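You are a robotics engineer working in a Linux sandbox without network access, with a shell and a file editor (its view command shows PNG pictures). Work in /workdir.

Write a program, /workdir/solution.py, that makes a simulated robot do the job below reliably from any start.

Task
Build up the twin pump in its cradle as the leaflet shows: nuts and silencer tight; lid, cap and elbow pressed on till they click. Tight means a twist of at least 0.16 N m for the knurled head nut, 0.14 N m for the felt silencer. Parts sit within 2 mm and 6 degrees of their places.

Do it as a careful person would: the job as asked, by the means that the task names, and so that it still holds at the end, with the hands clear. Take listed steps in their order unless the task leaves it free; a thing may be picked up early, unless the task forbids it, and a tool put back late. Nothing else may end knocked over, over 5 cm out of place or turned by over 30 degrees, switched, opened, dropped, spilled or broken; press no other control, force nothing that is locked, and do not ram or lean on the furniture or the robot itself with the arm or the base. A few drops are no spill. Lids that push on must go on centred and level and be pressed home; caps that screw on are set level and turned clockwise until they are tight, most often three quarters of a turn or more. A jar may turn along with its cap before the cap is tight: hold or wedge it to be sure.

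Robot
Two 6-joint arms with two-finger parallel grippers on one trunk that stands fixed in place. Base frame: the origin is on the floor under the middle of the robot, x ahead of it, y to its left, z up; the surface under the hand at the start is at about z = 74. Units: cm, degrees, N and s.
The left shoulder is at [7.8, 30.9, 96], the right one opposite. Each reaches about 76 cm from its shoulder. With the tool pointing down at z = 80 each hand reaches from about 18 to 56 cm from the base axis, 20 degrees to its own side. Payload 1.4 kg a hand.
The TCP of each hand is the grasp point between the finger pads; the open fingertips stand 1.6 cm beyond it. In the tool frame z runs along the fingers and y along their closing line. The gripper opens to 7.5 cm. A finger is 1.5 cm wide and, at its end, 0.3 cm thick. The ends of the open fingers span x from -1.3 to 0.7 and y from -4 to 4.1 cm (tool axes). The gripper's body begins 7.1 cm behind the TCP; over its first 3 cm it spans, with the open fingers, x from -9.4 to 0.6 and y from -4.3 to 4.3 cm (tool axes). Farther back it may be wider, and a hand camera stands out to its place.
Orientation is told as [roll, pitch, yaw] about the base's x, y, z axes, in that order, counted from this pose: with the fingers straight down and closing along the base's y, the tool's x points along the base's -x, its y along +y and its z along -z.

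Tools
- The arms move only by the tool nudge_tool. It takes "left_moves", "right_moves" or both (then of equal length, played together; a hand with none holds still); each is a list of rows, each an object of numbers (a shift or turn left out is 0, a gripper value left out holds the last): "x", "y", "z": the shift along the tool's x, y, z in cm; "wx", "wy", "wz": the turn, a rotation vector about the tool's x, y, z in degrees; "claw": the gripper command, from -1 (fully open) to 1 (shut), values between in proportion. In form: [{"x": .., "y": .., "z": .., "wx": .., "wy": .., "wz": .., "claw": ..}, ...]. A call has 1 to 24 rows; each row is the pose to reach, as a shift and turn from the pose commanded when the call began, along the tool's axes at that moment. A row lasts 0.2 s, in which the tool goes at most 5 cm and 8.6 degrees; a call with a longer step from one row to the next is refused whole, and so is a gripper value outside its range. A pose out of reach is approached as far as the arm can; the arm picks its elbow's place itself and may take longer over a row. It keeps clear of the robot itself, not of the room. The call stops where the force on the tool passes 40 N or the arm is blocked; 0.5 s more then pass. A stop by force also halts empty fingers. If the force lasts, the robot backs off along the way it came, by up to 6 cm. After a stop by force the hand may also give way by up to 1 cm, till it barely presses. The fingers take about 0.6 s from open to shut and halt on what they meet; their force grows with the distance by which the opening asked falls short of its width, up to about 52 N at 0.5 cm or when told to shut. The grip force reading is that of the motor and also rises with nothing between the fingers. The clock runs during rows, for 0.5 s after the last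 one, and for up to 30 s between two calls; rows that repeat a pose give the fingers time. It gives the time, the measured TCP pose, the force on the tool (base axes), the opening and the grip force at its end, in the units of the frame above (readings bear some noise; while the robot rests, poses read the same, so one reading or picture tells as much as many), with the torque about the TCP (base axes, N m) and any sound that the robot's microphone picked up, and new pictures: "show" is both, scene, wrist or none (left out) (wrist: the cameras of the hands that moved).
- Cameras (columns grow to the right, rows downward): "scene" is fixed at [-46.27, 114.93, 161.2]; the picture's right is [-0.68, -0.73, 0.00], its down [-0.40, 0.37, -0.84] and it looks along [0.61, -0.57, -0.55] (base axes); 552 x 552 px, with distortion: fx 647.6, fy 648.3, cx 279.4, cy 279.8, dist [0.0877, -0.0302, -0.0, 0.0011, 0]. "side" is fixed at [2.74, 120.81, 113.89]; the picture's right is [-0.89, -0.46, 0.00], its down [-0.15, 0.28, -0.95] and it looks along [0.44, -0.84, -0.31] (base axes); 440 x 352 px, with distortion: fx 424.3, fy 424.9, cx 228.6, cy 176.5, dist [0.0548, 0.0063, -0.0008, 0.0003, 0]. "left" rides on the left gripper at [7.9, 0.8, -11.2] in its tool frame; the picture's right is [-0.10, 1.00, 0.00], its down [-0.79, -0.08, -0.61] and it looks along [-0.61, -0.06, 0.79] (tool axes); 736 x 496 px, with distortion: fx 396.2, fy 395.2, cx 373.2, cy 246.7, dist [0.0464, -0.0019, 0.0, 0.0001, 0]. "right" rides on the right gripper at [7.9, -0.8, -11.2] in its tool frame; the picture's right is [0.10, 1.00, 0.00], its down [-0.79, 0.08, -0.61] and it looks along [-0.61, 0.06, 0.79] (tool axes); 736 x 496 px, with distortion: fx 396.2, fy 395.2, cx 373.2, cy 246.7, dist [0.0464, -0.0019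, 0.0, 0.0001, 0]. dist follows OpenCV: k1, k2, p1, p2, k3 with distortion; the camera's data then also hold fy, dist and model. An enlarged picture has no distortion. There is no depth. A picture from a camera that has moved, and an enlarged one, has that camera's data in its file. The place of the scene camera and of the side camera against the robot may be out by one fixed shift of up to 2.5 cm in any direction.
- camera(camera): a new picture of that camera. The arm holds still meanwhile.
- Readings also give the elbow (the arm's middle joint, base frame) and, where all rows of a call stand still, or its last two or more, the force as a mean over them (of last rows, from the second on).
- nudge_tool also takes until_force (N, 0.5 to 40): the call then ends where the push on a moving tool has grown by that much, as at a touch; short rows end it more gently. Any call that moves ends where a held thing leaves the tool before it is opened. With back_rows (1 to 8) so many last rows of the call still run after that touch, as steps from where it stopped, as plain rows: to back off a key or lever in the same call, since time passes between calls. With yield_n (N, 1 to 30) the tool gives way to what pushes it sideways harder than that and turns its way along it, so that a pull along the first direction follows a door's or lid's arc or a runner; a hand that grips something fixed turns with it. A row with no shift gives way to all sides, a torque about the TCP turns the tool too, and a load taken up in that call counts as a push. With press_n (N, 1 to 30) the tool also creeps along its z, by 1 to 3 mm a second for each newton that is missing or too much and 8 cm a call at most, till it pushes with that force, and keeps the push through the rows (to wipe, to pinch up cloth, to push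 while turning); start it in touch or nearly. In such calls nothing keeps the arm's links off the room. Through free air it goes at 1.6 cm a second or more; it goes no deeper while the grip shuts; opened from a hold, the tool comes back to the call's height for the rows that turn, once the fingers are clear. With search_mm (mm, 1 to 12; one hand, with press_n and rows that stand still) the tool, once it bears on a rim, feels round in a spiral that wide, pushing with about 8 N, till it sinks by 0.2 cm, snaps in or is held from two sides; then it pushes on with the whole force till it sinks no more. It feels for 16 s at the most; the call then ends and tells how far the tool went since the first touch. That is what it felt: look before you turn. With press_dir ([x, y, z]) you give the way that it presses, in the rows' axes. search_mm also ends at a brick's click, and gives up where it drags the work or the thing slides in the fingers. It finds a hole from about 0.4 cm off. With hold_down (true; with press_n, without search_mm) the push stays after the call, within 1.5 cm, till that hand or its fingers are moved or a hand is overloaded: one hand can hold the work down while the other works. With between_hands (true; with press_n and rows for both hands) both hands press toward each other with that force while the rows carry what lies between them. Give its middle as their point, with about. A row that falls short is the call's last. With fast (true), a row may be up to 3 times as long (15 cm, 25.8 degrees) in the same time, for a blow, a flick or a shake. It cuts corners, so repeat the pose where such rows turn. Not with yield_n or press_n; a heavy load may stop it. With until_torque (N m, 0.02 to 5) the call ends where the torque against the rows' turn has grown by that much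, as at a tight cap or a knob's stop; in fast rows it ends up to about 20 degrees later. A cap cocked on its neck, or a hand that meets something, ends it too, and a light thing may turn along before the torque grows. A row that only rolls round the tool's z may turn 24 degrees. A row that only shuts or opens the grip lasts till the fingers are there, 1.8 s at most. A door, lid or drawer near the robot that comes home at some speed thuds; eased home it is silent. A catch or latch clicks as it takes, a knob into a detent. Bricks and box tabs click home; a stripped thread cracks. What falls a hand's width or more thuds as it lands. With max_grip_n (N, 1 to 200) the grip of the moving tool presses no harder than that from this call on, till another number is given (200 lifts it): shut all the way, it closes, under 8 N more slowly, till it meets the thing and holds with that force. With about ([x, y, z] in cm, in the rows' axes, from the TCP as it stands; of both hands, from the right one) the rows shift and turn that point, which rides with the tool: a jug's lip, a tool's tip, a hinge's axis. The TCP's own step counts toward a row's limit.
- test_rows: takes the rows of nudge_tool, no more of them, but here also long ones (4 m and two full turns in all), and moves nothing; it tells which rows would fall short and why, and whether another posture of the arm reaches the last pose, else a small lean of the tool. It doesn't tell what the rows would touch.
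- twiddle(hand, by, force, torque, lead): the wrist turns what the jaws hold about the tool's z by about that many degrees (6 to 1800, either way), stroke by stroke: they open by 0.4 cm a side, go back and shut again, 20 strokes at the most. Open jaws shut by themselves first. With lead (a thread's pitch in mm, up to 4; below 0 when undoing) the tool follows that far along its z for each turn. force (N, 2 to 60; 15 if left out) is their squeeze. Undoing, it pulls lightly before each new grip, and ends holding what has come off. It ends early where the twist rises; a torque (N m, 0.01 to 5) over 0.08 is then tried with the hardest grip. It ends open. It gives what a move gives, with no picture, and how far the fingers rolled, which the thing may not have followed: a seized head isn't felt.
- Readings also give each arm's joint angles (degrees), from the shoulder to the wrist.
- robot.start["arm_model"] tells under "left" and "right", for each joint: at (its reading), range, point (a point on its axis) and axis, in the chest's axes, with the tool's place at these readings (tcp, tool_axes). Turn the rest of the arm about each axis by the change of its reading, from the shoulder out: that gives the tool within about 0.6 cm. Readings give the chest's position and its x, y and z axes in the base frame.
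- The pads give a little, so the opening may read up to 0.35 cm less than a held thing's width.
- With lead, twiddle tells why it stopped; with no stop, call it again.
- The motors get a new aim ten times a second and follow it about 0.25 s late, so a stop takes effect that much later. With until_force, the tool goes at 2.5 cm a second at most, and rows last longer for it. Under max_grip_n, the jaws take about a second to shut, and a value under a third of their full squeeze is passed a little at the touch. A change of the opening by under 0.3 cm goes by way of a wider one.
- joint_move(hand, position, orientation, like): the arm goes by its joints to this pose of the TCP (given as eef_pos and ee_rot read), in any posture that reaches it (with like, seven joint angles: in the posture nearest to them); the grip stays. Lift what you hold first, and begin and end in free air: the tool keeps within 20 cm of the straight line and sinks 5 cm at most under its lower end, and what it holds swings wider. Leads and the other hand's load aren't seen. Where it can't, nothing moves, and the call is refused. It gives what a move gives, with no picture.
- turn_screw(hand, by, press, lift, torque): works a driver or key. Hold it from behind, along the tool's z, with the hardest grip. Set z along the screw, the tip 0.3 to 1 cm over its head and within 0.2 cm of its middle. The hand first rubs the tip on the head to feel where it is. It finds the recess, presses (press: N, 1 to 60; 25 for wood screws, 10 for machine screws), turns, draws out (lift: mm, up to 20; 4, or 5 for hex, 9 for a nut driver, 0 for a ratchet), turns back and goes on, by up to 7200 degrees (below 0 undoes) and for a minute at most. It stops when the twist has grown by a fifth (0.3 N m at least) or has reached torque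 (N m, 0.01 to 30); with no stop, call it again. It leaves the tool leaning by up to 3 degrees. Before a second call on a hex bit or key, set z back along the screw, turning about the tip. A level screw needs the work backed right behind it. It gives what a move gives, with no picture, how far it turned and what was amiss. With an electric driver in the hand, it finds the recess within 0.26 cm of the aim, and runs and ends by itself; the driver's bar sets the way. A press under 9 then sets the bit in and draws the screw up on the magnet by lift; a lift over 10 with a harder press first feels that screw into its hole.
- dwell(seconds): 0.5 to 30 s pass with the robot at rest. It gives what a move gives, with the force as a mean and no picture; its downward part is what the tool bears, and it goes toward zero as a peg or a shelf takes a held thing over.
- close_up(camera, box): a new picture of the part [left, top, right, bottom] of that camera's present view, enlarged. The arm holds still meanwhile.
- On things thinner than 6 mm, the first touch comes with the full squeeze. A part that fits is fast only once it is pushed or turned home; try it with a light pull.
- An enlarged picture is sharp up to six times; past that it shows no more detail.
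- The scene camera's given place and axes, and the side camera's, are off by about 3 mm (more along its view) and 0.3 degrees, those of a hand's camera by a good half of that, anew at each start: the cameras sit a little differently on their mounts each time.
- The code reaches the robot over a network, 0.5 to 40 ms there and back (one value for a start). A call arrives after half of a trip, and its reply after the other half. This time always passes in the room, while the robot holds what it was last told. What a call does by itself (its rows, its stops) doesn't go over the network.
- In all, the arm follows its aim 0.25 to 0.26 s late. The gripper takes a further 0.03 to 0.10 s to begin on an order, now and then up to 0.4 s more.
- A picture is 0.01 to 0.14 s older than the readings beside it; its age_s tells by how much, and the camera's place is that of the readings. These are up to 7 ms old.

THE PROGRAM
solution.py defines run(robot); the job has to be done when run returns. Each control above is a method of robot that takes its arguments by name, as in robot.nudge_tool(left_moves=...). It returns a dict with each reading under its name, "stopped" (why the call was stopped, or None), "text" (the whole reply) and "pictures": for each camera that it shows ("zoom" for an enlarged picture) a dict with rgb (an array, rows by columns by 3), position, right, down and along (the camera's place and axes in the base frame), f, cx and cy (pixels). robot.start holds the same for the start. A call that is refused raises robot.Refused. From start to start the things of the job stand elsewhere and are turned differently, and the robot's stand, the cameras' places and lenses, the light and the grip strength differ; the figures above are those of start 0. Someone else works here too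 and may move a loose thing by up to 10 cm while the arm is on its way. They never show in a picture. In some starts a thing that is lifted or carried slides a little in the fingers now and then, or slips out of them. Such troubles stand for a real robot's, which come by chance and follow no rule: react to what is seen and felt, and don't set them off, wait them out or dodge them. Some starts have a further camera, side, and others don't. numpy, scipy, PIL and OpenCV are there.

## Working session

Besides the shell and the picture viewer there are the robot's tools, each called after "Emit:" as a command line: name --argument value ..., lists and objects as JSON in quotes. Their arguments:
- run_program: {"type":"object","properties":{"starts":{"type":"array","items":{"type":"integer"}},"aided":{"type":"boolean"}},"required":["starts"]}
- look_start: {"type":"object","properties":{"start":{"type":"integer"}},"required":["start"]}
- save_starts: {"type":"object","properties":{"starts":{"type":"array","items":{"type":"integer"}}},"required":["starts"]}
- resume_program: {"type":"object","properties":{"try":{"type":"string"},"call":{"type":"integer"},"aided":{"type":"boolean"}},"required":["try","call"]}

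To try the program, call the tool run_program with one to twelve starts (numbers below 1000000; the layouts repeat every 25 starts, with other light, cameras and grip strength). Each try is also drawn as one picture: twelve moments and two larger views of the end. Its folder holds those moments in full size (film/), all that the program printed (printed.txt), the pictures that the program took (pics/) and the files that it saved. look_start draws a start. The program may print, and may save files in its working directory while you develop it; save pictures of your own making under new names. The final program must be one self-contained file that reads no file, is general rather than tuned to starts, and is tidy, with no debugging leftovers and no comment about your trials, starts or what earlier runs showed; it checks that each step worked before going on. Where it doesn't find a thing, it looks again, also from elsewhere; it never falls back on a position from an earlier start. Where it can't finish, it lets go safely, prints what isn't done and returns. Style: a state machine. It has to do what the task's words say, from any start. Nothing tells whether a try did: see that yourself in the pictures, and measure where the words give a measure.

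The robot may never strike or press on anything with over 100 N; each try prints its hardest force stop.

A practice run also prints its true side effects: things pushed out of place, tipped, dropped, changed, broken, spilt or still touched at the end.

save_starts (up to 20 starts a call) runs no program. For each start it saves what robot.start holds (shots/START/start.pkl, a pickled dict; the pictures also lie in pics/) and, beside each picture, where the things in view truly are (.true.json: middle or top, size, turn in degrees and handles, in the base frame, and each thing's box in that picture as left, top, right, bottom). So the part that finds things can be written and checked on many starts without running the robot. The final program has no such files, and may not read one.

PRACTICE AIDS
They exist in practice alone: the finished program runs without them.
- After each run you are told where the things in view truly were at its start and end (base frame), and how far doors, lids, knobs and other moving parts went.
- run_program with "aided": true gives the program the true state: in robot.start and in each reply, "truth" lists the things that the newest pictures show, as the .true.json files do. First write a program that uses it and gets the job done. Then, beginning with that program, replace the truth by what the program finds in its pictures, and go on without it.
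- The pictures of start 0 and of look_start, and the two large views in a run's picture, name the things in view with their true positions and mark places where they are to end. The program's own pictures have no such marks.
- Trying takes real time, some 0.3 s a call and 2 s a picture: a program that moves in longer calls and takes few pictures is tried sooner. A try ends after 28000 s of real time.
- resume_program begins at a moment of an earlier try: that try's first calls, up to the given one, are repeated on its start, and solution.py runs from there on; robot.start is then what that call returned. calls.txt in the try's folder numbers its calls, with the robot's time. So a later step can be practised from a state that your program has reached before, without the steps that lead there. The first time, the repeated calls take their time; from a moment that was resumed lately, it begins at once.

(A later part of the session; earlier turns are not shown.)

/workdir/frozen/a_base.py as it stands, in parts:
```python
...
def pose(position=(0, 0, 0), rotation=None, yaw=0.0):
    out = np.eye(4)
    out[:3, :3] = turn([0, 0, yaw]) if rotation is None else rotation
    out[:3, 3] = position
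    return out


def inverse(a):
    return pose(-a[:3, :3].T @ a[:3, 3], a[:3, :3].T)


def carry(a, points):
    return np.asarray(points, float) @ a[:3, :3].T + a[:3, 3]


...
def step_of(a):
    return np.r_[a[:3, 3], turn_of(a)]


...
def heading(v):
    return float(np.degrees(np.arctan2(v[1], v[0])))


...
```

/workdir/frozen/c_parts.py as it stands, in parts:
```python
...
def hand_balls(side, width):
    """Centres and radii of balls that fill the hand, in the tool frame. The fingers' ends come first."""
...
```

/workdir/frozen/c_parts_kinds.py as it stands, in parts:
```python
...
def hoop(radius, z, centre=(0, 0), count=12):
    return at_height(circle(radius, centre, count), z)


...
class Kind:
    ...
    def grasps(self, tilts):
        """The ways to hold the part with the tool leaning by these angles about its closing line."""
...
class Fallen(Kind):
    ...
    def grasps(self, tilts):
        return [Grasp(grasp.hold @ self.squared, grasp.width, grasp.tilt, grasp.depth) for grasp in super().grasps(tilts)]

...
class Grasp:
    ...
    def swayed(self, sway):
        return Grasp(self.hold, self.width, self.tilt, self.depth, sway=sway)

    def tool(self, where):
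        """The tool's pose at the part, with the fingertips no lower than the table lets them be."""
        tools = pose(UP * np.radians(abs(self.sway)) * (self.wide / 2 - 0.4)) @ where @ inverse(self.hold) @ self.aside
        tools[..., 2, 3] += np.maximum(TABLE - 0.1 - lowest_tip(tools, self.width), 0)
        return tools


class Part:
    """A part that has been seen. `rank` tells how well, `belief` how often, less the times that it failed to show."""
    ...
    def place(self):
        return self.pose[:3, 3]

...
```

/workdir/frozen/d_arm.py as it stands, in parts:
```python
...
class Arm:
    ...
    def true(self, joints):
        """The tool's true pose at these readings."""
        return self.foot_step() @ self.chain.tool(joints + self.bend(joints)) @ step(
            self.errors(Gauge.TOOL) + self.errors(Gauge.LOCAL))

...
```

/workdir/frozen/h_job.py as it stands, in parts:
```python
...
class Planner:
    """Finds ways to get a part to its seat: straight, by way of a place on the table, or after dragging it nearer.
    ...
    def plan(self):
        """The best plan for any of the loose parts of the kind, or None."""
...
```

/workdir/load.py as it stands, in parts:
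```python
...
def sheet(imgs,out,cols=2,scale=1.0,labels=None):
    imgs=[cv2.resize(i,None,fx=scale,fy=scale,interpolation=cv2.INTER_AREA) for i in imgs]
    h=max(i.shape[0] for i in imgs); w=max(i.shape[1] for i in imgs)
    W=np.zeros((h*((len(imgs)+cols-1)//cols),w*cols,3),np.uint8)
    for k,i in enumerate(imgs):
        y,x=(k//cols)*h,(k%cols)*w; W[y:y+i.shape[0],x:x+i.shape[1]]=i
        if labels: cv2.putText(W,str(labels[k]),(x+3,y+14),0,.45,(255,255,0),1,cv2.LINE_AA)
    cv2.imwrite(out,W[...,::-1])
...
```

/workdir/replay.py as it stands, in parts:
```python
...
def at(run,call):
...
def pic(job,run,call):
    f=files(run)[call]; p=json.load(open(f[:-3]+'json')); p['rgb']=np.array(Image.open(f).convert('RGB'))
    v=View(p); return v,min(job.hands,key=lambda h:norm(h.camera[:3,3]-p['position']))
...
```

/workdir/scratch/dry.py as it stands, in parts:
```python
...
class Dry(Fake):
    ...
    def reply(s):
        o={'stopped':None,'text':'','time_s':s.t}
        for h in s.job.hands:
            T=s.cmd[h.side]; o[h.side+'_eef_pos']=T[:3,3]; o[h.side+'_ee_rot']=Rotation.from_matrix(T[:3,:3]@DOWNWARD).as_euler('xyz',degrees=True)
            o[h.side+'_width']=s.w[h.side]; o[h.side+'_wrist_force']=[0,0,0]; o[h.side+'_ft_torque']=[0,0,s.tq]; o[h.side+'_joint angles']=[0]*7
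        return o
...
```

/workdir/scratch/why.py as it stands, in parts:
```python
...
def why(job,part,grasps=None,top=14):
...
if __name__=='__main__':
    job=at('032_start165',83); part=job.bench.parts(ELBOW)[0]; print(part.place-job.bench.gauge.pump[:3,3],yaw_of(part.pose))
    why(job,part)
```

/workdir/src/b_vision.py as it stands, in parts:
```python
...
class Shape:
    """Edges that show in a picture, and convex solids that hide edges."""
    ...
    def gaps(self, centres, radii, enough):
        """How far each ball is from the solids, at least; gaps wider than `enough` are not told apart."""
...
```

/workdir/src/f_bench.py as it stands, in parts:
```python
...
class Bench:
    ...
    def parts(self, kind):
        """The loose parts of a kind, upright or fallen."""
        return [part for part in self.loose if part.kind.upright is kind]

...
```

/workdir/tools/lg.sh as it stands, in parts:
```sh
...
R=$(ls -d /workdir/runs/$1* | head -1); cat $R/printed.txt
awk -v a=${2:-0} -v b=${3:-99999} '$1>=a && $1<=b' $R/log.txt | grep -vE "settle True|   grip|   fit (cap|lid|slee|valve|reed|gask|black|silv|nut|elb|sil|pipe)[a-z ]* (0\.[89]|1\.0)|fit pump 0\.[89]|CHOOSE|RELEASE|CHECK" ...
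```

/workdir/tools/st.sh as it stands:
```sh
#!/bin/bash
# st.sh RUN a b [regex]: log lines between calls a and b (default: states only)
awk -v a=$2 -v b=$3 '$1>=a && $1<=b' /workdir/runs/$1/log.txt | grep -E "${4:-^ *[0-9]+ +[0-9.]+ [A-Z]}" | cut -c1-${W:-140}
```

```bash
cd /workdir && sed -i "s/job=at('032_start165',83); part=job.bench.parts(ELBOW)\[0\]/job=at('032_start165',83); part=Part(ELBOW,pose([33.3,21.2,TABLE],yaw=82))/" scratch/why.py && ./py scratch/why.py | sed 's/np.float64//g; s/np.int64//g'
```

```text
[-9.33 -0.14 -0.29] 82.0
left 2.9 -40 0.0 -98 19.4 [('pump', (-0.18), ((1), [0.1, 3.7, -7.9])), ('all', (-0.18), None)]
left 2.9 -35 0.0 -98 23.6 [('pump', (-0.25), ((1), [0.1, 3.7, -7.9])), ('all', (-0.24), None)]
left 2.9 -30 0.0 -98 27.4 [('pump', (-0.3), ((1), [0.0, 2.8, -2.7])), ('all', (-0.3), None)]
left 1.56 35 0.0 -8 19.3 [('own', (-0.52), None), ('all', (-0.52), None)]
right 2.9 55 0.0 82 64.8 [('pump', (-0.56), ((0), [-6.6, -3.4, -5.4])), ('all', (-0.56), None)]
left 2.9 -25 0.0 -98 30.8 [('pump', (-0.67), ((1), [0.0, 2.8, -2.7])), ('all', (-0.67), None)]
left 1.56 30 0.0 -8 24.4 [('pump', (-0.7), ((0), [-6.6, 2.7, -5.4])), ('all', (-0.7), None)]
left 2.9 -20 0.0 -98 33.7 [('pump', (-0.74), ((1), [0.0, 2.8, -2.7])), ('all', (-0.74), None)]
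left 2.9 -15 0.0 -98 36.3 [('pump', (-0.96), ((1), [-0.2, 3.1, -3.9])), ('all', (-0.96), None)]
right 2.9 51 0.0 82 64.5 [('pump', (-1.02), ((0), [-4.0, -3.1, -3.9])), ('all', (-1.02), None)]
left 1.56 25 0.0 -8 29.8 [('pump', (-1.04), ((0), [-5.6, 2.7, -5.4])), ('all', (-1.04), None)]
left 1.56 20 0.0 -8 35.0 [('pump', (-1.23), ((0), [-5.6, 2.7, -5.4])), ('all', (-1.23), None)]
left 2.9 -10 0.0 -98 38.5 [('pump', (-1.33), ((1), [-0.2, 3.1, -3.9])), ('all', (-1.33), None)]
right 2.9 48 0.0 82 61.0 [('pump', (-1.38), ((0), [-4.0, -3.1, -3.9])), ('all', (-1.38), None)]
```

```bash
cd /workdir && cat > scratch/why2.py <<'E'
from why import *
job=at('032_start165',83); part=Part(ELBOW,pose([33.3,21.2,TABLE],yaw=82))
why(job,part,[g.swayed(s) for g in ELBOW.grasps(Planner.TILTS+[-45,-50,60]) for s in (-16,-12,-8,-4,4,8,12,16)],22)
E
./py scratch/why2.py | sed 's/np.float64//g; s/np.int64//g'
```

```text
left 1.56 35 16 -8 18.6 [('own', (0.45), None), ('all', (0.45), None)]
left 1.56 35 12 -8 18.2 [('own', (0.17), None), ('all', (0.17), None)]
left 1.56 30 12 -8 23.4 [('pump', (0.06), ((0), [-6.6, -2.7, -5.4])), ('all', (0.06), None)]
right 1.56 30 -16 -8 36.9 [('pump', (-0.02), ((0), [-6.6, 2.7, -5.4])), ('all', (-0.01), None)]
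right 1.56 0 12 172 4.0 [('pump', (-0.03), ((0), [8.6, -0.9, -12.2])), ('all', (-0.03), None)]
left 1.56 30 -16 -8 30.9 [('own', (-0.03), None), ('all', (-0.03), None)]
left 1.56 35 8 -8 18.2 [('own', (-0.09), None), ('all', (-0.09), None)]
left 1.56 30 8 -8 23.4 [('pump', (-0.1), ((0), [-6.6, 2.7, -5.4])), ('all', (-0.1), None)]
right 2.9 35 16 82 48.8 [('pump', (-0.1), ((0), [-4.0, -3.1, -3.9])), ('all', (-0.1), None)]
right 2.9 40 16 82 56.8 [('pipe[29. 22.]', (-0.12), ((0), [0.0, 2.8, -2.7])), ('all', (-0.11), None)]
left 2.9 30 16 82 4.1 [('pump', (-0.19), ((0), [-4.0, -3.1, -3.9])), ('all', (-0.19), None)]
left 1.56 30 16 -8 23.7 [('pump', (-0.19), ((0), [-6.6, 2.7, -5.4])), ('all', (-0.19), None)]
left 1.56 30 -12 -8 28.8 [('pump', (-0.19), ((0), [-6.6, 2.7, -5.4])), ('all', (-0.19), None)]
left 2.9 0 -16 -98 32.9 [('pump', (-0.19), ((0), [-0.5, 3.4, -5.4])), ('all', (-0.19), None)]
right 1.56 30 -12 -8 25.4 [('pump', (-0.19), ((0), [-6.6, 2.7, -5.4])), ('all', (-0.19), None)]
right 2.9 30 16 82 39.1 [('pump', (-0.19), ((0), [-4.0, -3.1, -3.9])), ('all', (-0.19), None)]
right 2.9 51 12 82 66.6 [('pipe[29. 22.]', (-0.2), ((0), [-0.2, 3.1, -3.9])), ('all', (-0.2), None)]
right 1.56 0 16 172 3.9 [('pump', (-0.21), ((0), [8.6, -0.9, -12.2])), ('all', (-0.21), None)]
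right 2.9 45 16 82 63.6 [('pipe[29. 22.]', (-0.23), ((0), [0.0, 2.8, -2.7])), ('all', (-0.22), None)]
left 2.9 -5 -16 -98 34.7 [('pipe[29. 22.]', (-0.26), ((0), [-3.2, -2.8, -2.7])), ('all', (-0.26), None)]
right 2.9 55 8 82 61.8 [('pipe[29. 22.]', (-0.26), ((0), [-0.2, 3.1, -3.9])), ('all', (-0.26), None)]
left 2.9 5 -16 -98 31.3 [('pump', (-0.27), ((0), [-0.5, 3.4, -5.4])), ('all', (-0.27), None)]
```

```bash
cd /workdir && W=200 tools/st.sh 032_start160 55 120 . | cut -c1-190 | head -70; cat runs/032_start160/printed.txt; ./py - <<'E'
import json,glob
seen=set()
for f in glob.glob('shots/10/pics/*.true.json'):
    T=json.load(open(f)); T=T.get('things',T) if isinstance(T,dict) else T
    for t in T:
        c=t.get('centre') or t.get('middle')
        if c and c[0]<36 and -8<c[1]<25 and t['name'] not in seen: seen.add(t['name']); print({k:v for k,v in t.items() if k!='box'})
E
```

```text
  57  112.7    fit pump 0.79 378 [ 0.07 -0.13 -0.28 -0.28 -0.22  0.04]
  57  112.7    scan 20 sure 19 []
  59  115.1    fit pump 0.79 127 [ 0.11  0.01 -0.01  0.01 -0.16  0.01]
  59  115.1    scan 20 sure 20 []
  59  115.1 LOOSE [('lid', [50.8, -1.8], 122), ('silencer', [28.6, 13.0], 0), ('cap', [40.4, 78.0], 0), ('elbow', [34.9, 43.9], 68)]
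  59  115.1 CHOOSE reed valve  cpu 0
  59  115.1 APPROACH reed valve left reed valve at [18.8  5.5] tilt -15 cost 2.9 -> [25.5  4.1] cpu 2
  61  124.2    grip 4.91 -> 4.89 0.00
  63  128.2    fit pump 0.00 0 [0. 0. 0. 0. 0. 0.]
  63  128.2    scan 19 sure 19 []
  64  128.2    fit reed valve 0.96 130 [-0.   -0.    0.06  0.17 -0.13  0.04]
  64  128.2 TAKE reed valve  cpu 3
  66  130.6    fit reed valve 0.00 0 [0. 0. 0. 0. 0. 0.]
  66  130.6    see None [18.71  5.67 74.  ] -73.37 tips [18.63  5.41 76.02]
  71  134.7    settle False [-0.11 -0.06 -0.15 -0.94  0.68 -0.27]
  74  137.0    settle False [ 0.06  0.02 -0.36 -0.85  0.26  0.31]
  75  137.7    sink 0.36 0.09 [18.18  5.53 74.7 ] [-4.2  0.6 14.4] 0
  76  138.7    grip 3.91 -> 3.89 0.10
  77  139.6    grip 0.00 -> 3.29 58.20
  79  141.5    fit reed valve 0.90 115 [ 0.    0.09  0.03  0.09 -1.99  2.4 ]
  79  141.5    hold [ 0.    0.09  0.03  0.09 -1.99  2.4 ]
  79  141.5 STAGE reed valve  cpu 4
  81  143.0    fit pump 0.95 96 [-0.03  0.17  0.05  0.23  0.05 -0.02]
  81  143.0    scan 18 sure 18 []
  81  143.0    fit reed valve 0.81 114 [ 0.01  0.09  0.02  0.34 -1.04  1.89]
  81  143.0    hold [ 0.01  0.09  0.02  0.34 -1.04  1.89]
  83  146.0    settle True [-0.08  0.05 -0.03  0.1  -0.09  0.09]
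  84  146.7    sink 0.38 0.28 [-11.86 -21.92   0.05  -0.08   0.03 -80.18] [-1.   0.2  2.3] 0
  85  147.4    sink 0.21 0.08 [-11.87 -21.96  -0.03  -0.08   0.03 -80.21] [-0.2 -0.6  2.8] 0
  86  148.1    sink 0.16 0.01 [-11.84 -21.98  -0.04  -0.16  -0.08 -80.18] [ 1.3 -2.6  3. ] 0
  87  149.1    bear [-0. -0. -2.] [-11.84 -21.97  -0.01  -0.16   0.05 -80.09] [ 0.4 -0.8  1.7] 0
  88  150.0    bear [0. 0. 0.] [-11.89 -21.92   0.03  -0.09   0.1  -80.11] [ 1.  -1.5 -0.3] 0
  89  150.9    grip 4.01 -> 3.97 0.10
  90  151.8    grip 4.91 -> 4.87 0.00
  91  153.6 CHOOSE reed valve  cpu 5
  91  153.6 APPROACH reed valve left reed valve at [25.7  4.2] tilt 0 cost 0.6 -> seat cpu 5
  92  154.7    grip 2.70 -> 2.64 0.10
  94  157.8    fit pump 0.00 0 [0. 0. 0. 0. 0. 0.]
  94  157.8    scan 19 sure 19 []
  95  157.8    fit reed valve 0.99 138 [ 0.22  0.    0.03  0.22  0.08 -1.82]
  95  157.8 TAKE reed valve  cpu 6
  97  160.2    fit reed valve 0.96 138 [-0.03  0.04  0.03  0.1   0.07  0.07]
 100  162.8    settle True [-0.02 -0.03 -0.07  0.3   0.05 -0.01]
 102  164.2    settle True [ 0.03 -0.05 -0.08  0.06 -0.14  0.14]
 103  165.1    grip 1.70 -> 1.67 0.00
 104  166.1    grip 0.00 -> 1.11 58.00
 106  168.0    fit reed valve 0.92 73 [ 0.05 -0.01  0.   -0.51 -0.46 -0.31]
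 106  168.0    hold [ 0.05 -0.01  0.   -0.51 -0.46 -0.31]
 106  168.0 BRING reed valve  cpu 6
 108  171.6    fit reed valve 0.91 73 [ 0.04 -0.01 -0.01 -0.22  0.45 -0.3 ]
 108  171.6    hold [ 0.04 -0.01 -0.01 -0.22  0.45 -0.3 ]
 108  171.6    fit pump 0.91 737 [-0.04  0.06  0.03  0.07  0.07 -0.02]
 108  171.6 END reed valve insert
 110  174.4    fit pump 0.91 101 [ 0.03 -0.15  0.03 -0.11 -0.25 -0.1 ]
 110  174.4    scan 18 sure 18 []
 110  174.4    fit reed valve 0.92 74 [ 0.03 -0.01  0.01 -0.13  0.05 -0.26]
 110  174.4    hold [ 0.03 -0.01  0.01 -0.13  0.05 -0.26]
 112  177.4    settle True [ 0.06 -0.07  0.06 -0.11 -0.23  0.26]
 113  178.1    sink 0.33 0.19 [ -0.05 -15.88   0.06   0.08   0.23 -40.5 ] [-1.2  1.1  2.1] 0
 114  178.8    sink 0.21 0.29 [ -0.08 -15.86  -0.22   0.21   0.38 -40.5 ] [-5.6  3.8  3.3] 0
 115  179.6    sink 0.15 0.03 [  0.02 -16.01  -0.26  -0.03  -0.06 -40.49] [ 1.4 -1.2  0.9] 0
 116  180.3    sink 0.15 0.01 [  0.01 -16.    -0.27   0.04   0.01 -40.49] [ 1.1 -0.8  2.3] 0
 117  181.2    bear [-0. -0. -2.] [  0.03 -16.    -0.26  -0.01  -0.06 -40.51] [0.6 0.3 2.2] 0
 118  182.1    bear [0. 0. 0.] [  0.05 -15.94  -0.27   0.01  -0.02 -40.39] [1.  0.4 1.1] 0
 119  183.3    grip 1.80 -> 1.77 0.00
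 120  184.2    grip 2.70 -> 2.71 0.00
fitted 0 pump [37.45 26.13 74.29]
fitted 0 pump [37.47 26.14 74.27]
END reed valve insert
{'name': 'reed valve', 'centre': [19.2, 5.4, 74.4], 'size': [3.0, 3.4, 0.8], 'yaw': -163.0, 'tilt': 0, 'foot_top_z': [74.0, 74.8]}
```

```bash
cd /workdir && ls runs/032_start160/film | head -30; cat > scratch/r160.py <<'E'
from why import *
run='032_start160'; ims=[]; lab=[]
for c in (63,64,66,79,81):
    job=at(run,c); v,h=pic(job,run,c); ims.append(v.rgb); lab.append(c)
sheet(ims,'tmp.png',3,0.55,lab)
job=at(run,64); h=job.hands[0]; print(step_of(job.plan.grasp.tool(job.plan.part.pose)),heading(-job.plan.grasp.tool(job.plan.part.pose)[:3,0]))
print([(p.kind.name,p.place.round(1)) for p in job.bench.loose if p.place[0]<33 and p.place[1]<22 and p.place[1]>-8])
why(job,job.plan.part,None,12)
for c in (65,67,70,74,75):
    job=at(run,c); h=job.hands[0]; C,R=hand_balls('left',h.width); P=carry(h.tool,C); g=TRUNK.gaps(P,R,3); k=g.argmin(); print(c,'trunk',g[k].round(2),C[k],P[k],h.force,end=' ')
    S=Shape().add(SILENCER.shape,pose([28.6,13,TABLE])); g=S.gaps(P,R,3); k=g.argmin(); print('sil',g[k].round(2),C[k],h.joints.round())
E
./py scratch/r160.py | sed 's/np.float64//g; s/np.int64//g'
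```

```text
00_0s.png
01_12s.png
02_31s.png
03_43s.png
04_58s.png
05_74s.png
06_100s.png
07_113s.png
08_131s.png
09_145s.png
10_172s.png
11_186s.png
[  18.83    5.52   75.87   22.22 -162.39   -8.21] 16.628262309448033
[('silencer', array([28.6, 13. , 74. ])), ('reed valve', array([18.7,  5.7, 74. ]))]
right 3.41 -10 0.0 17 23.7 [('own', (0.07), None), ('all', (0.07), None)]
left 3.41 -10 0.0 17 42.6 [('own', (-0.05), None), ('all', (-0.05), None)]
right 3.41 -15 0.0 17 18.0 [('silencer[29. 13.]', (-0.13), ((0), [-8.3, 4.0, -7.9])), ('all', (-0.13), None)]
left 3.41 -15 0.0 17 40.3 [('silencer[29. 13.]', (-0.13), ((0), [-8.3, 4.0, -7.9])), ('all', (-0.13), None)]
right 3.41 -5 0.0 17 29.0 [('own', (-0.52), None), ('all', (-0.52), None)]
left 3.41 -5 0.0 17 44.5 [('own', (-0.73), None), ('all', (-0.73), None)]
right 3.41 -20 0.0 17 11.8 [('silencer[29. 13.]', (-1.0), ((0), [-8.3, 4.0, -7.9])), ('all', (-1.0), None)]
left 3.41 -20 0.0 17 37.7 [('silencer[29. 13.]', (-1.0), ((0), [-8.3, 4.0, -7.9])), ('all', (-1.0), None)]
right 3.41 0 0.0 17 33.8 [('own', (-1.23), None), ('all', (-1.23), None)]
left 3.41 0 0.0 17 44.3 [('own', (-1.42), None), ('all', (-1.42), None)]
left 3.41 -25 0.0 17 34.6 [('silencer[29. 13.]', (-1.69), ((0), [-8.3, 4.0, -7.9])), ('all', (-1.69), None)]
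right 3.41 -25 0.0 17 5.0 [('silencer[29. 13.]', (-1.69), ((0), [-8.3, 4.0, -7.9])), ('all', (-1.69), None)]
65 trunk 1.55 [ 0.33  2.77 -0.8 ] [18.25  7.85 78.66] [0.1 2.3 3.2] sil 1.41 [-6.6   3.64 -5.4 ] [ 49.  35. 115.  43.  81.  62.]
67 trunk 1.65 [ 0.2  2.9 -1.7] [18.48  8.03 78.55] [1.1 0.6 5.5] sil 1.02 [-6.6   3.64 -5.4 ] [ 49.  36. 116.  40.  81.  62.]
70 trunk 1.57 [ 0.2  2.9 -1.7] [18.38  8.08 78.52] [-3.   3.3  6.9] sil 1.06 [-6.6   3.64 -5.4 ] [ 50.  36. 116.  41.  81.  62.]
74 trunk 1.6 [ 0.    3.09 -2.7 ] [18.78  8.27 79.26] [-5.6  1.1 14. ] sil 1.08 [-6.6   3.64 -5.4 ] [ 50.  37. 115.  41.  81.  62.]
75 trunk 1.48 [ 0.    3.09 -2.7 ] [18.65  8.2  79.17] [-4.2  0.6 14.4] sil 1.02 [-8.3   3.94 -7.9 ] [ 50.  37. 115.  41.  81.  62.]
```

View /workdir/tmp.png

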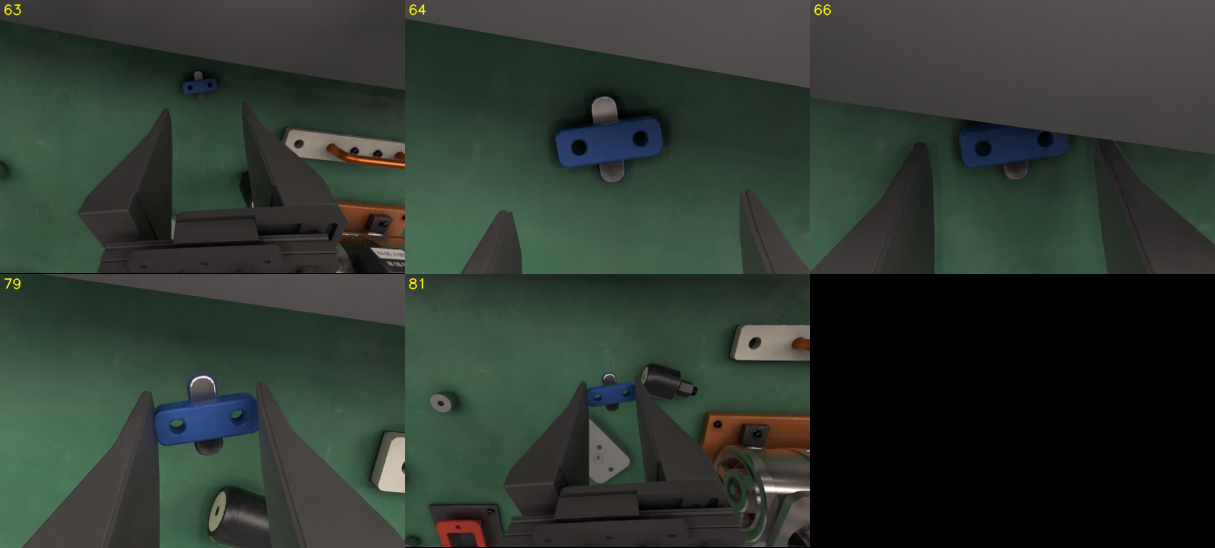

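```bash
cd /workdir && cat > scratch/r160b.py <<'E'
from why import *
run='032_start160'
for c in (65,67,68,69,70,71,72,74,75,76,77,78):
    job=at(run,c); h=job.hands[0]; s=job.bench.parts(SILENCER)[0]
    P=carry(inverse(h.tool)@s.pose,np.r_[hoop(1.3,5.6)]); k=P[:,2].argmin(); print(c,h.width,h.force,h.reply.get('left_ft_torque'),'top centre',P.mean(0),'hi',P[k],'in',P[P[:,1].argmin()],s.rank)
E
./py scratch/r160b.py; grep -A8 -E "^#(65|70|74|75|76|77) " runs/032_start160/texts.txt | grep -E "#|torque"
```

```text
65 4.89 [0.1 2.3 3.2] None top centre [-10.47   5.21  -4.34] hi [-11.68   4.88  -4.71] in [-10.11   3.97  -4.42] 0.6980765765946717
67 4.89 [1.1 0.6 5.5] None top centre [-10.31   5.29  -5.25] hi [-11.52   4.97  -5.62] in [-9.96  4.04 -5.33] 0.6980765765946717
68 4.89 [0.1 0.7 3.8] None top centre [-10.35   5.22  -5.25] hi [-11.55   4.89  -5.62] in [-9.98  3.98 -5.33] 0.6980765765946717
69 4.89 [-2.5  1.   5.4] None top centre [-10.29   5.14  -5.27] hi [-11.5    4.81  -5.63] in [-9.93  3.89 -5.35] 0.6980765765946717
70 4.89 [-3.   3.3  6.9] None top centre [-10.37   5.25  -5.33] hi [-11.58   4.93  -5.7 ] in [-10.01   4.01  -5.42] 0.6980765765946717
71 4.89 [ 1.  -1.   5.4] None top centre [-10.31   5.1   -5.26] hi [-11.17   4.19  -5.62] in [-9.94  3.85 -5.36] 0.6980765765946717
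72 4.89 [-1.1  0.9  8.2] None top centre [-10.24   5.24  -5.31] hi [-11.45   4.92  -5.67] in [-9.88  4.   -5.4 ] 0.6980765765946717
74 4.89 [-5.6  1.1 14. ] None top centre [-10.36   5.25  -5.45] hi [-11.56   4.93  -5.81] in [-10.     4.01  -5.54] 0.6980765765946717
75 4.89 [-4.2  0.6 14.4] None top centre [-10.47   5.34  -5.58] hi [-11.67   5.02  -5.94] in [-10.11   4.09  -5.67] 0.6980765765946717
76 3.89 [-2.6 -0.7 13.2] None top centre [-10.44   5.47  -5.59] hi [-11.31   4.57  -5.96] in [-10.09   4.22  -5.69] 0.6980765765946717
77 3.29 [-1.6 -1.5 12.5] None top centre [-10.53   5.72  -5.79] hi [-11.74   5.4   -6.16] in [-10.18   4.47  -5.87] 0.6980765765946717
78 3.29 [-1.4  1.3 -3.6] None top centre [-11.87   5.19   2.62] hi [-13.07   4.88   2.24] in [-11.53   3.94   2.54] 0.6980765765946717
#65 nudge_tool {'left_moves': 5}
left_ft_torque: [0.04, 0.11, -0.06]
#70 nudge_tool {'left_moves': 1}
left_ft_torque: [0.29, -0.58, 0.04]
#74 nudge_tool {'left_moves': 1}
left_ft_torque: [0.88, -1.29, -0.1]
#75 nudge_tool {'left_moves': 1}
left_ft_torque: [0.96, -1.37, -0.2]
#76 nudge_tool {'left_moves': 1}
left_ft_torque: [0.89, -0.99, -0.23]
#77 nudge_tool {'left_moves': 1}
left_ft_torque: [0.91, -0.88, -0.24]
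```

View /workdir/runs/032_start160/film/08_131s.png

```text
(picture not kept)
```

```bash
cd /workdir && for r in 173 153 170; do echo == $r; cat runs/032_start$r/printed.txt | grep -v fitted; W=170 tools/st.sh 032_start$r 50 999 '^ *[0-9]+ +[0-9.]+ [A-BD-Z]|hold|bear|see ' | sed -E 's/ +/ /g; s/cpu [0-9]+//' | cut -d' ' -f2,4- | head -52; done
```

```text
== 173
END elbow insert
take: the elbow is no longer there
take: the elbow is no longer there
take: the elbow is no longer there
take: the elbow is no longer there
END elbow recover
62 LOOSE [('silencer', [27.9, 50.0], 0), ('elbow', [29.4, 3.5], -97), ('cap', [28.2, 59.8], 0), ('lid', [67.1, 18.3], 163)]
62 APPROACH elbow left elbow at [29.4 3.5] tilt 10 cost 0.6 -> seat 
67 TAKE elbow 
77 hold [-0.01 -0.04 0. 0.04 -1.18 -0.11]
77 BRING elbow 
79 hold [-0.08 -0.06 0.05 0.16 0.18 0.02]
79 END elbow insert
81 hold [-0.02 -0.07 0. -0.04 -1.18 -0.22]
88 bear [-0. -0. -2.] [ -2.67 -15.89 -0.22 0.27 0.01 -41.37] [-1. 0.4 1. ] 0
89 bear [0. 0. 0.] [ -2.63 -15.85 -0.22 0.18 0.12 -41.24] [-0.5 1.7 0.4] 0
92 APPROACH elbow left elbow at [39.5 5.6] tilt 10 cost 0.5 -> seat 
95 see False [39.55 5.57 74. ] -40.43 tips [38.77 5.23 83.56]
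98 APPROACH elbow left elbow~0 at [36.8 5.7] tilt 0 cost 8.3 -> [39.5 1.5] 
102 TAKE elbow 
111 hold [ 0.02 -0.03 0.01 0.01 1.8 0. ]
111 STAGE elbow 
113 hold [ 0.02 -0.04 0.01 -0.11 1.83 0.03]
120 bear [-0. -0. -2.] [ -2.79 -19.96 -0.23 0.16 -0.02 -0.48] [ 1.3 -0.7 2.5] 0
121 bear [0. 0. 0.] [ -2.86 -19.91 -0.21 0.34 0.04 -0.51] [-5.1 5. -0.4] 0
124 APPROACH elbow right elbow~0 at [39.4 1.5] tilt 48 cost 7.3 -> [31.5 -2.5] 
129 TAKE elbow 
131 see False [39.34 1.33 74.02] -1.89 tips [38.85 1.41 76.88]
131 TROUBLE take
131 RECOVER elbow 
132 bear [0. 0. 0.] [ 21.87 52.14 100.69] [ 0.2 -0.2 -1. ] 0
134 bear [0. 0. 0.] [38.94 1.42 76.96] [0.3 0.8 0.4] 0
136 APPROACH elbow left elbow~0 at [39.3 1.3] tilt 48 cost 7.9 -> [19.5 51.4] 
141 TAKE elbow 
143 see False [39.49 1.35 74. ] -1.67 tips [38.97 1.3 76.83]
143 TROUBLE take
143 RECOVER elbow 
144 bear [0. 0. 0.] [38.95 1.28 76.88] [-0.7 -0.4 0.2] 0
147 bear [0. 0. 0.] [ 22.08 -52.15 100.49] [ 0.8 -2.1 1.4] 0
148 APPROACH elbow right elbow~0 at [39.5 1.4] tilt 48 cost 8.8 -> [31.5 -2.6] 
153 TAKE elbow 
155 see False [39.31 1.34 74.01] -2.37 tips [38.93 1.46 76.99]
155 TROUBLE take
155 RECOVER elbow 
156 bear [0. 0. 0.] [ 22.14 52.27 100.47] [0. 0.5 0.4] 0
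158 bear [0. 0. 0.] [38.94 1.48 76.96] [-1.4 -1.3 -0.6] 0
160 APPROACH elbow left elbow~0 at [39.3 1.3] tilt 48 cost 9.4 -> [19.5 51.4] 
165 TAKE elbow 
167 see False [39.49 1.33 74. ] -1.85 tips [38.95 1.11 76.89]
167 TROUBLE take
167 END elbow recover
== 153
END elbow insert
END elbow insert
58 LOOSE [('lid', [54.2, -0.7], 99), ('elbow', [55.8, 20.7], 169), ('silencer', [46.0, 39.5], 0), ('cap', [59.0, 54.1], 0)]
58 APPROACH elbow left elbow at [55.8 20.7] tilt 10 cost 2.7 -> [43.5 46.8] 
63 TAKE elbow 
65 see None [56.02 20.69 74.01] 167.76 tips [55.96 21.01 78.06]
77 hold [-0.01 -0.04 -0.14 0.91 1.51 1.21]
77 STAGE elbow 
79 hold [ 0.07 -0.06 -0.08 0.51 0.78 0.38]
85 bear [-0. -0. -2.] [ -0.23 25.91 -0.03 -0.21 0.55 -60.04] [4.4 1.4 1. ] 0
86 bear [0. 0. 0.] [ -0.27 25.91 -0.03 -0.22 0.69 -59.99] [-2.6 -1. 1.2] 0
89 APPROACH elbow left elbow at [43.3 46.6] tilt 10 cost 0.9 -> seat 
93 see False [43.34 46.64 74. ] -60.09 tips [42.63 46.67 83.64]
96 APPROACH elbow left elbow~3 at [42.7 45.4] tilt 30 cost 2.4 -> seat 
100 TAKE elbow 
110 hold [-0.03 -0.03 -0.05 -0.57 -0.4 -1.52]
110 BRING elbow 
112 hold [-0.03 -0.04 -0.02 -0.62 0.12 -0.88]
112 END elbow insert
115 hold [-0.01 -0.06 -0.04 -1.34 -0.48 -0.28]
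121 bear [-0. -0. -2.] [ -14.06 -16.04 -0.01 0.2 0.06 -139.77] [-2.4 2.5 1.4] 0
122 bear [0. 0. 0.] [ -14.05 -15.97 0.02 0.22 0.07 -139.77] [-0.2 1.4 0.3] 0
125 APPROACH elbow left elbow at [29.5 4.8] tilt 0 cost 1.1 -> seat 
128 TAKE elbow 
141 hold [ 0.06 -0.05 0.01 -0.22 -0.75 -0.69]
141 BRING elbow 
144 hold [ 0.01 -0.07 -0.02 -0.64 0.35 -0.44]
144 END elbow insert
146 hold [ 0.05 -0.07 -0.01 -0.49 -0.15 -0.72]
152 bear [-0. -0. -2.] [ -0.2 -15.96 -0.26 0.1 0.31 -119.7 ] [-1.8 0.7 0.8] 0
153 bear [0. 0. 0.] [ -0.22 -16. -0.26 -0.03 0.41 -119.77] [0.4 0.4 0. ] 0
== 170
END elbow insert
END elbow insert
96 LOOSE [('elbow', [53.2, 6.7], 151), ('silencer', [41.9, 45.7], 0), ('cap', [50.7, 64.9], 0), ('lid', [33.0, -7.6], -178)]
96 APPROACH elbow right elbow at [53.2 6.7] tilt 30 cost 2.0 -> [33.5 5. ] 
100 TAKE elbow 
114 hold [ 0.02 0.12 0.12 3.15 0.82 -0.96]
114 STAGE elbow 
116 hold [-0.01 0.01 0.05 2.14 0.07 0.51]
124 bear [-0. -0. -2.] [ -9.04 -16.16 -0.36 -0.3 -0.09 -179.17] [3.2 1.9 2.5] 0
125 bear [0. 0. 0.] [ -8.98 -16.18 -0.34 -0.25 -0.11 -179.24] [ 0.5 -0.6 0.8] 0
128 APPROACH elbow left elbow at [33.4 4.9] tilt 0 cost 0.7 -> seat 
133 see False [33.4 4.85 74. ] -179.67 tips [33.57 4.81 83.82]
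136 APPROACH elbow left elbow~3 at [32.7 5.7] tilt 35 cost 0.7 -> seat 
140 TAKE elbow 
153 hold [-0.06 0.02 -0.01 -0.19 0.15 0.02]
153 BRING elbow 
156 hold [-0.01 -0. -0.02 -0.59 0.42 -0.03]
156 END elbow insert
158 hold [ 0.01 -0.03 0. -1.19 -0.19 0.08]
164 bear [-0. -0. -2.] [ -9. -13.96 -0.11 0.01 0.22 -119.81] [-1.7 2.1 2.2] 0
165 bear [0. 0. 0.] [ -9.03 -13.93 -0.08 0.22 0.22 -119.87] [-2.7 1.9 -0.1] 0
168 APPROACH elbow left elbow at [33.4 7.1] tilt 0 cost 0.5 -> seat 
171 TAKE elbow 
183 hold [ 0.04 0.03 0.03 -0.15 -0.24 -0.96]
183 BRING elbow 
185 hold [ 0.01 0.03 0.02 -0.34 -0.02 -0.54]
185 END elbow insert
187 hold [ 0.02 0.02 0.03 -0.32 -0.06 -0.49]
193 bear [-0. -0. -2.] [ -6.77 -16.04 -0.08 0.07 -0.02 -119.77] [-2.3 0.8 0.6] 0
194 bear [0. 0. 0.] [ -6.76 -15.98 -0.08 0.09 0.01 -119.67] [-4.3 2.9 -0.2] 0
```

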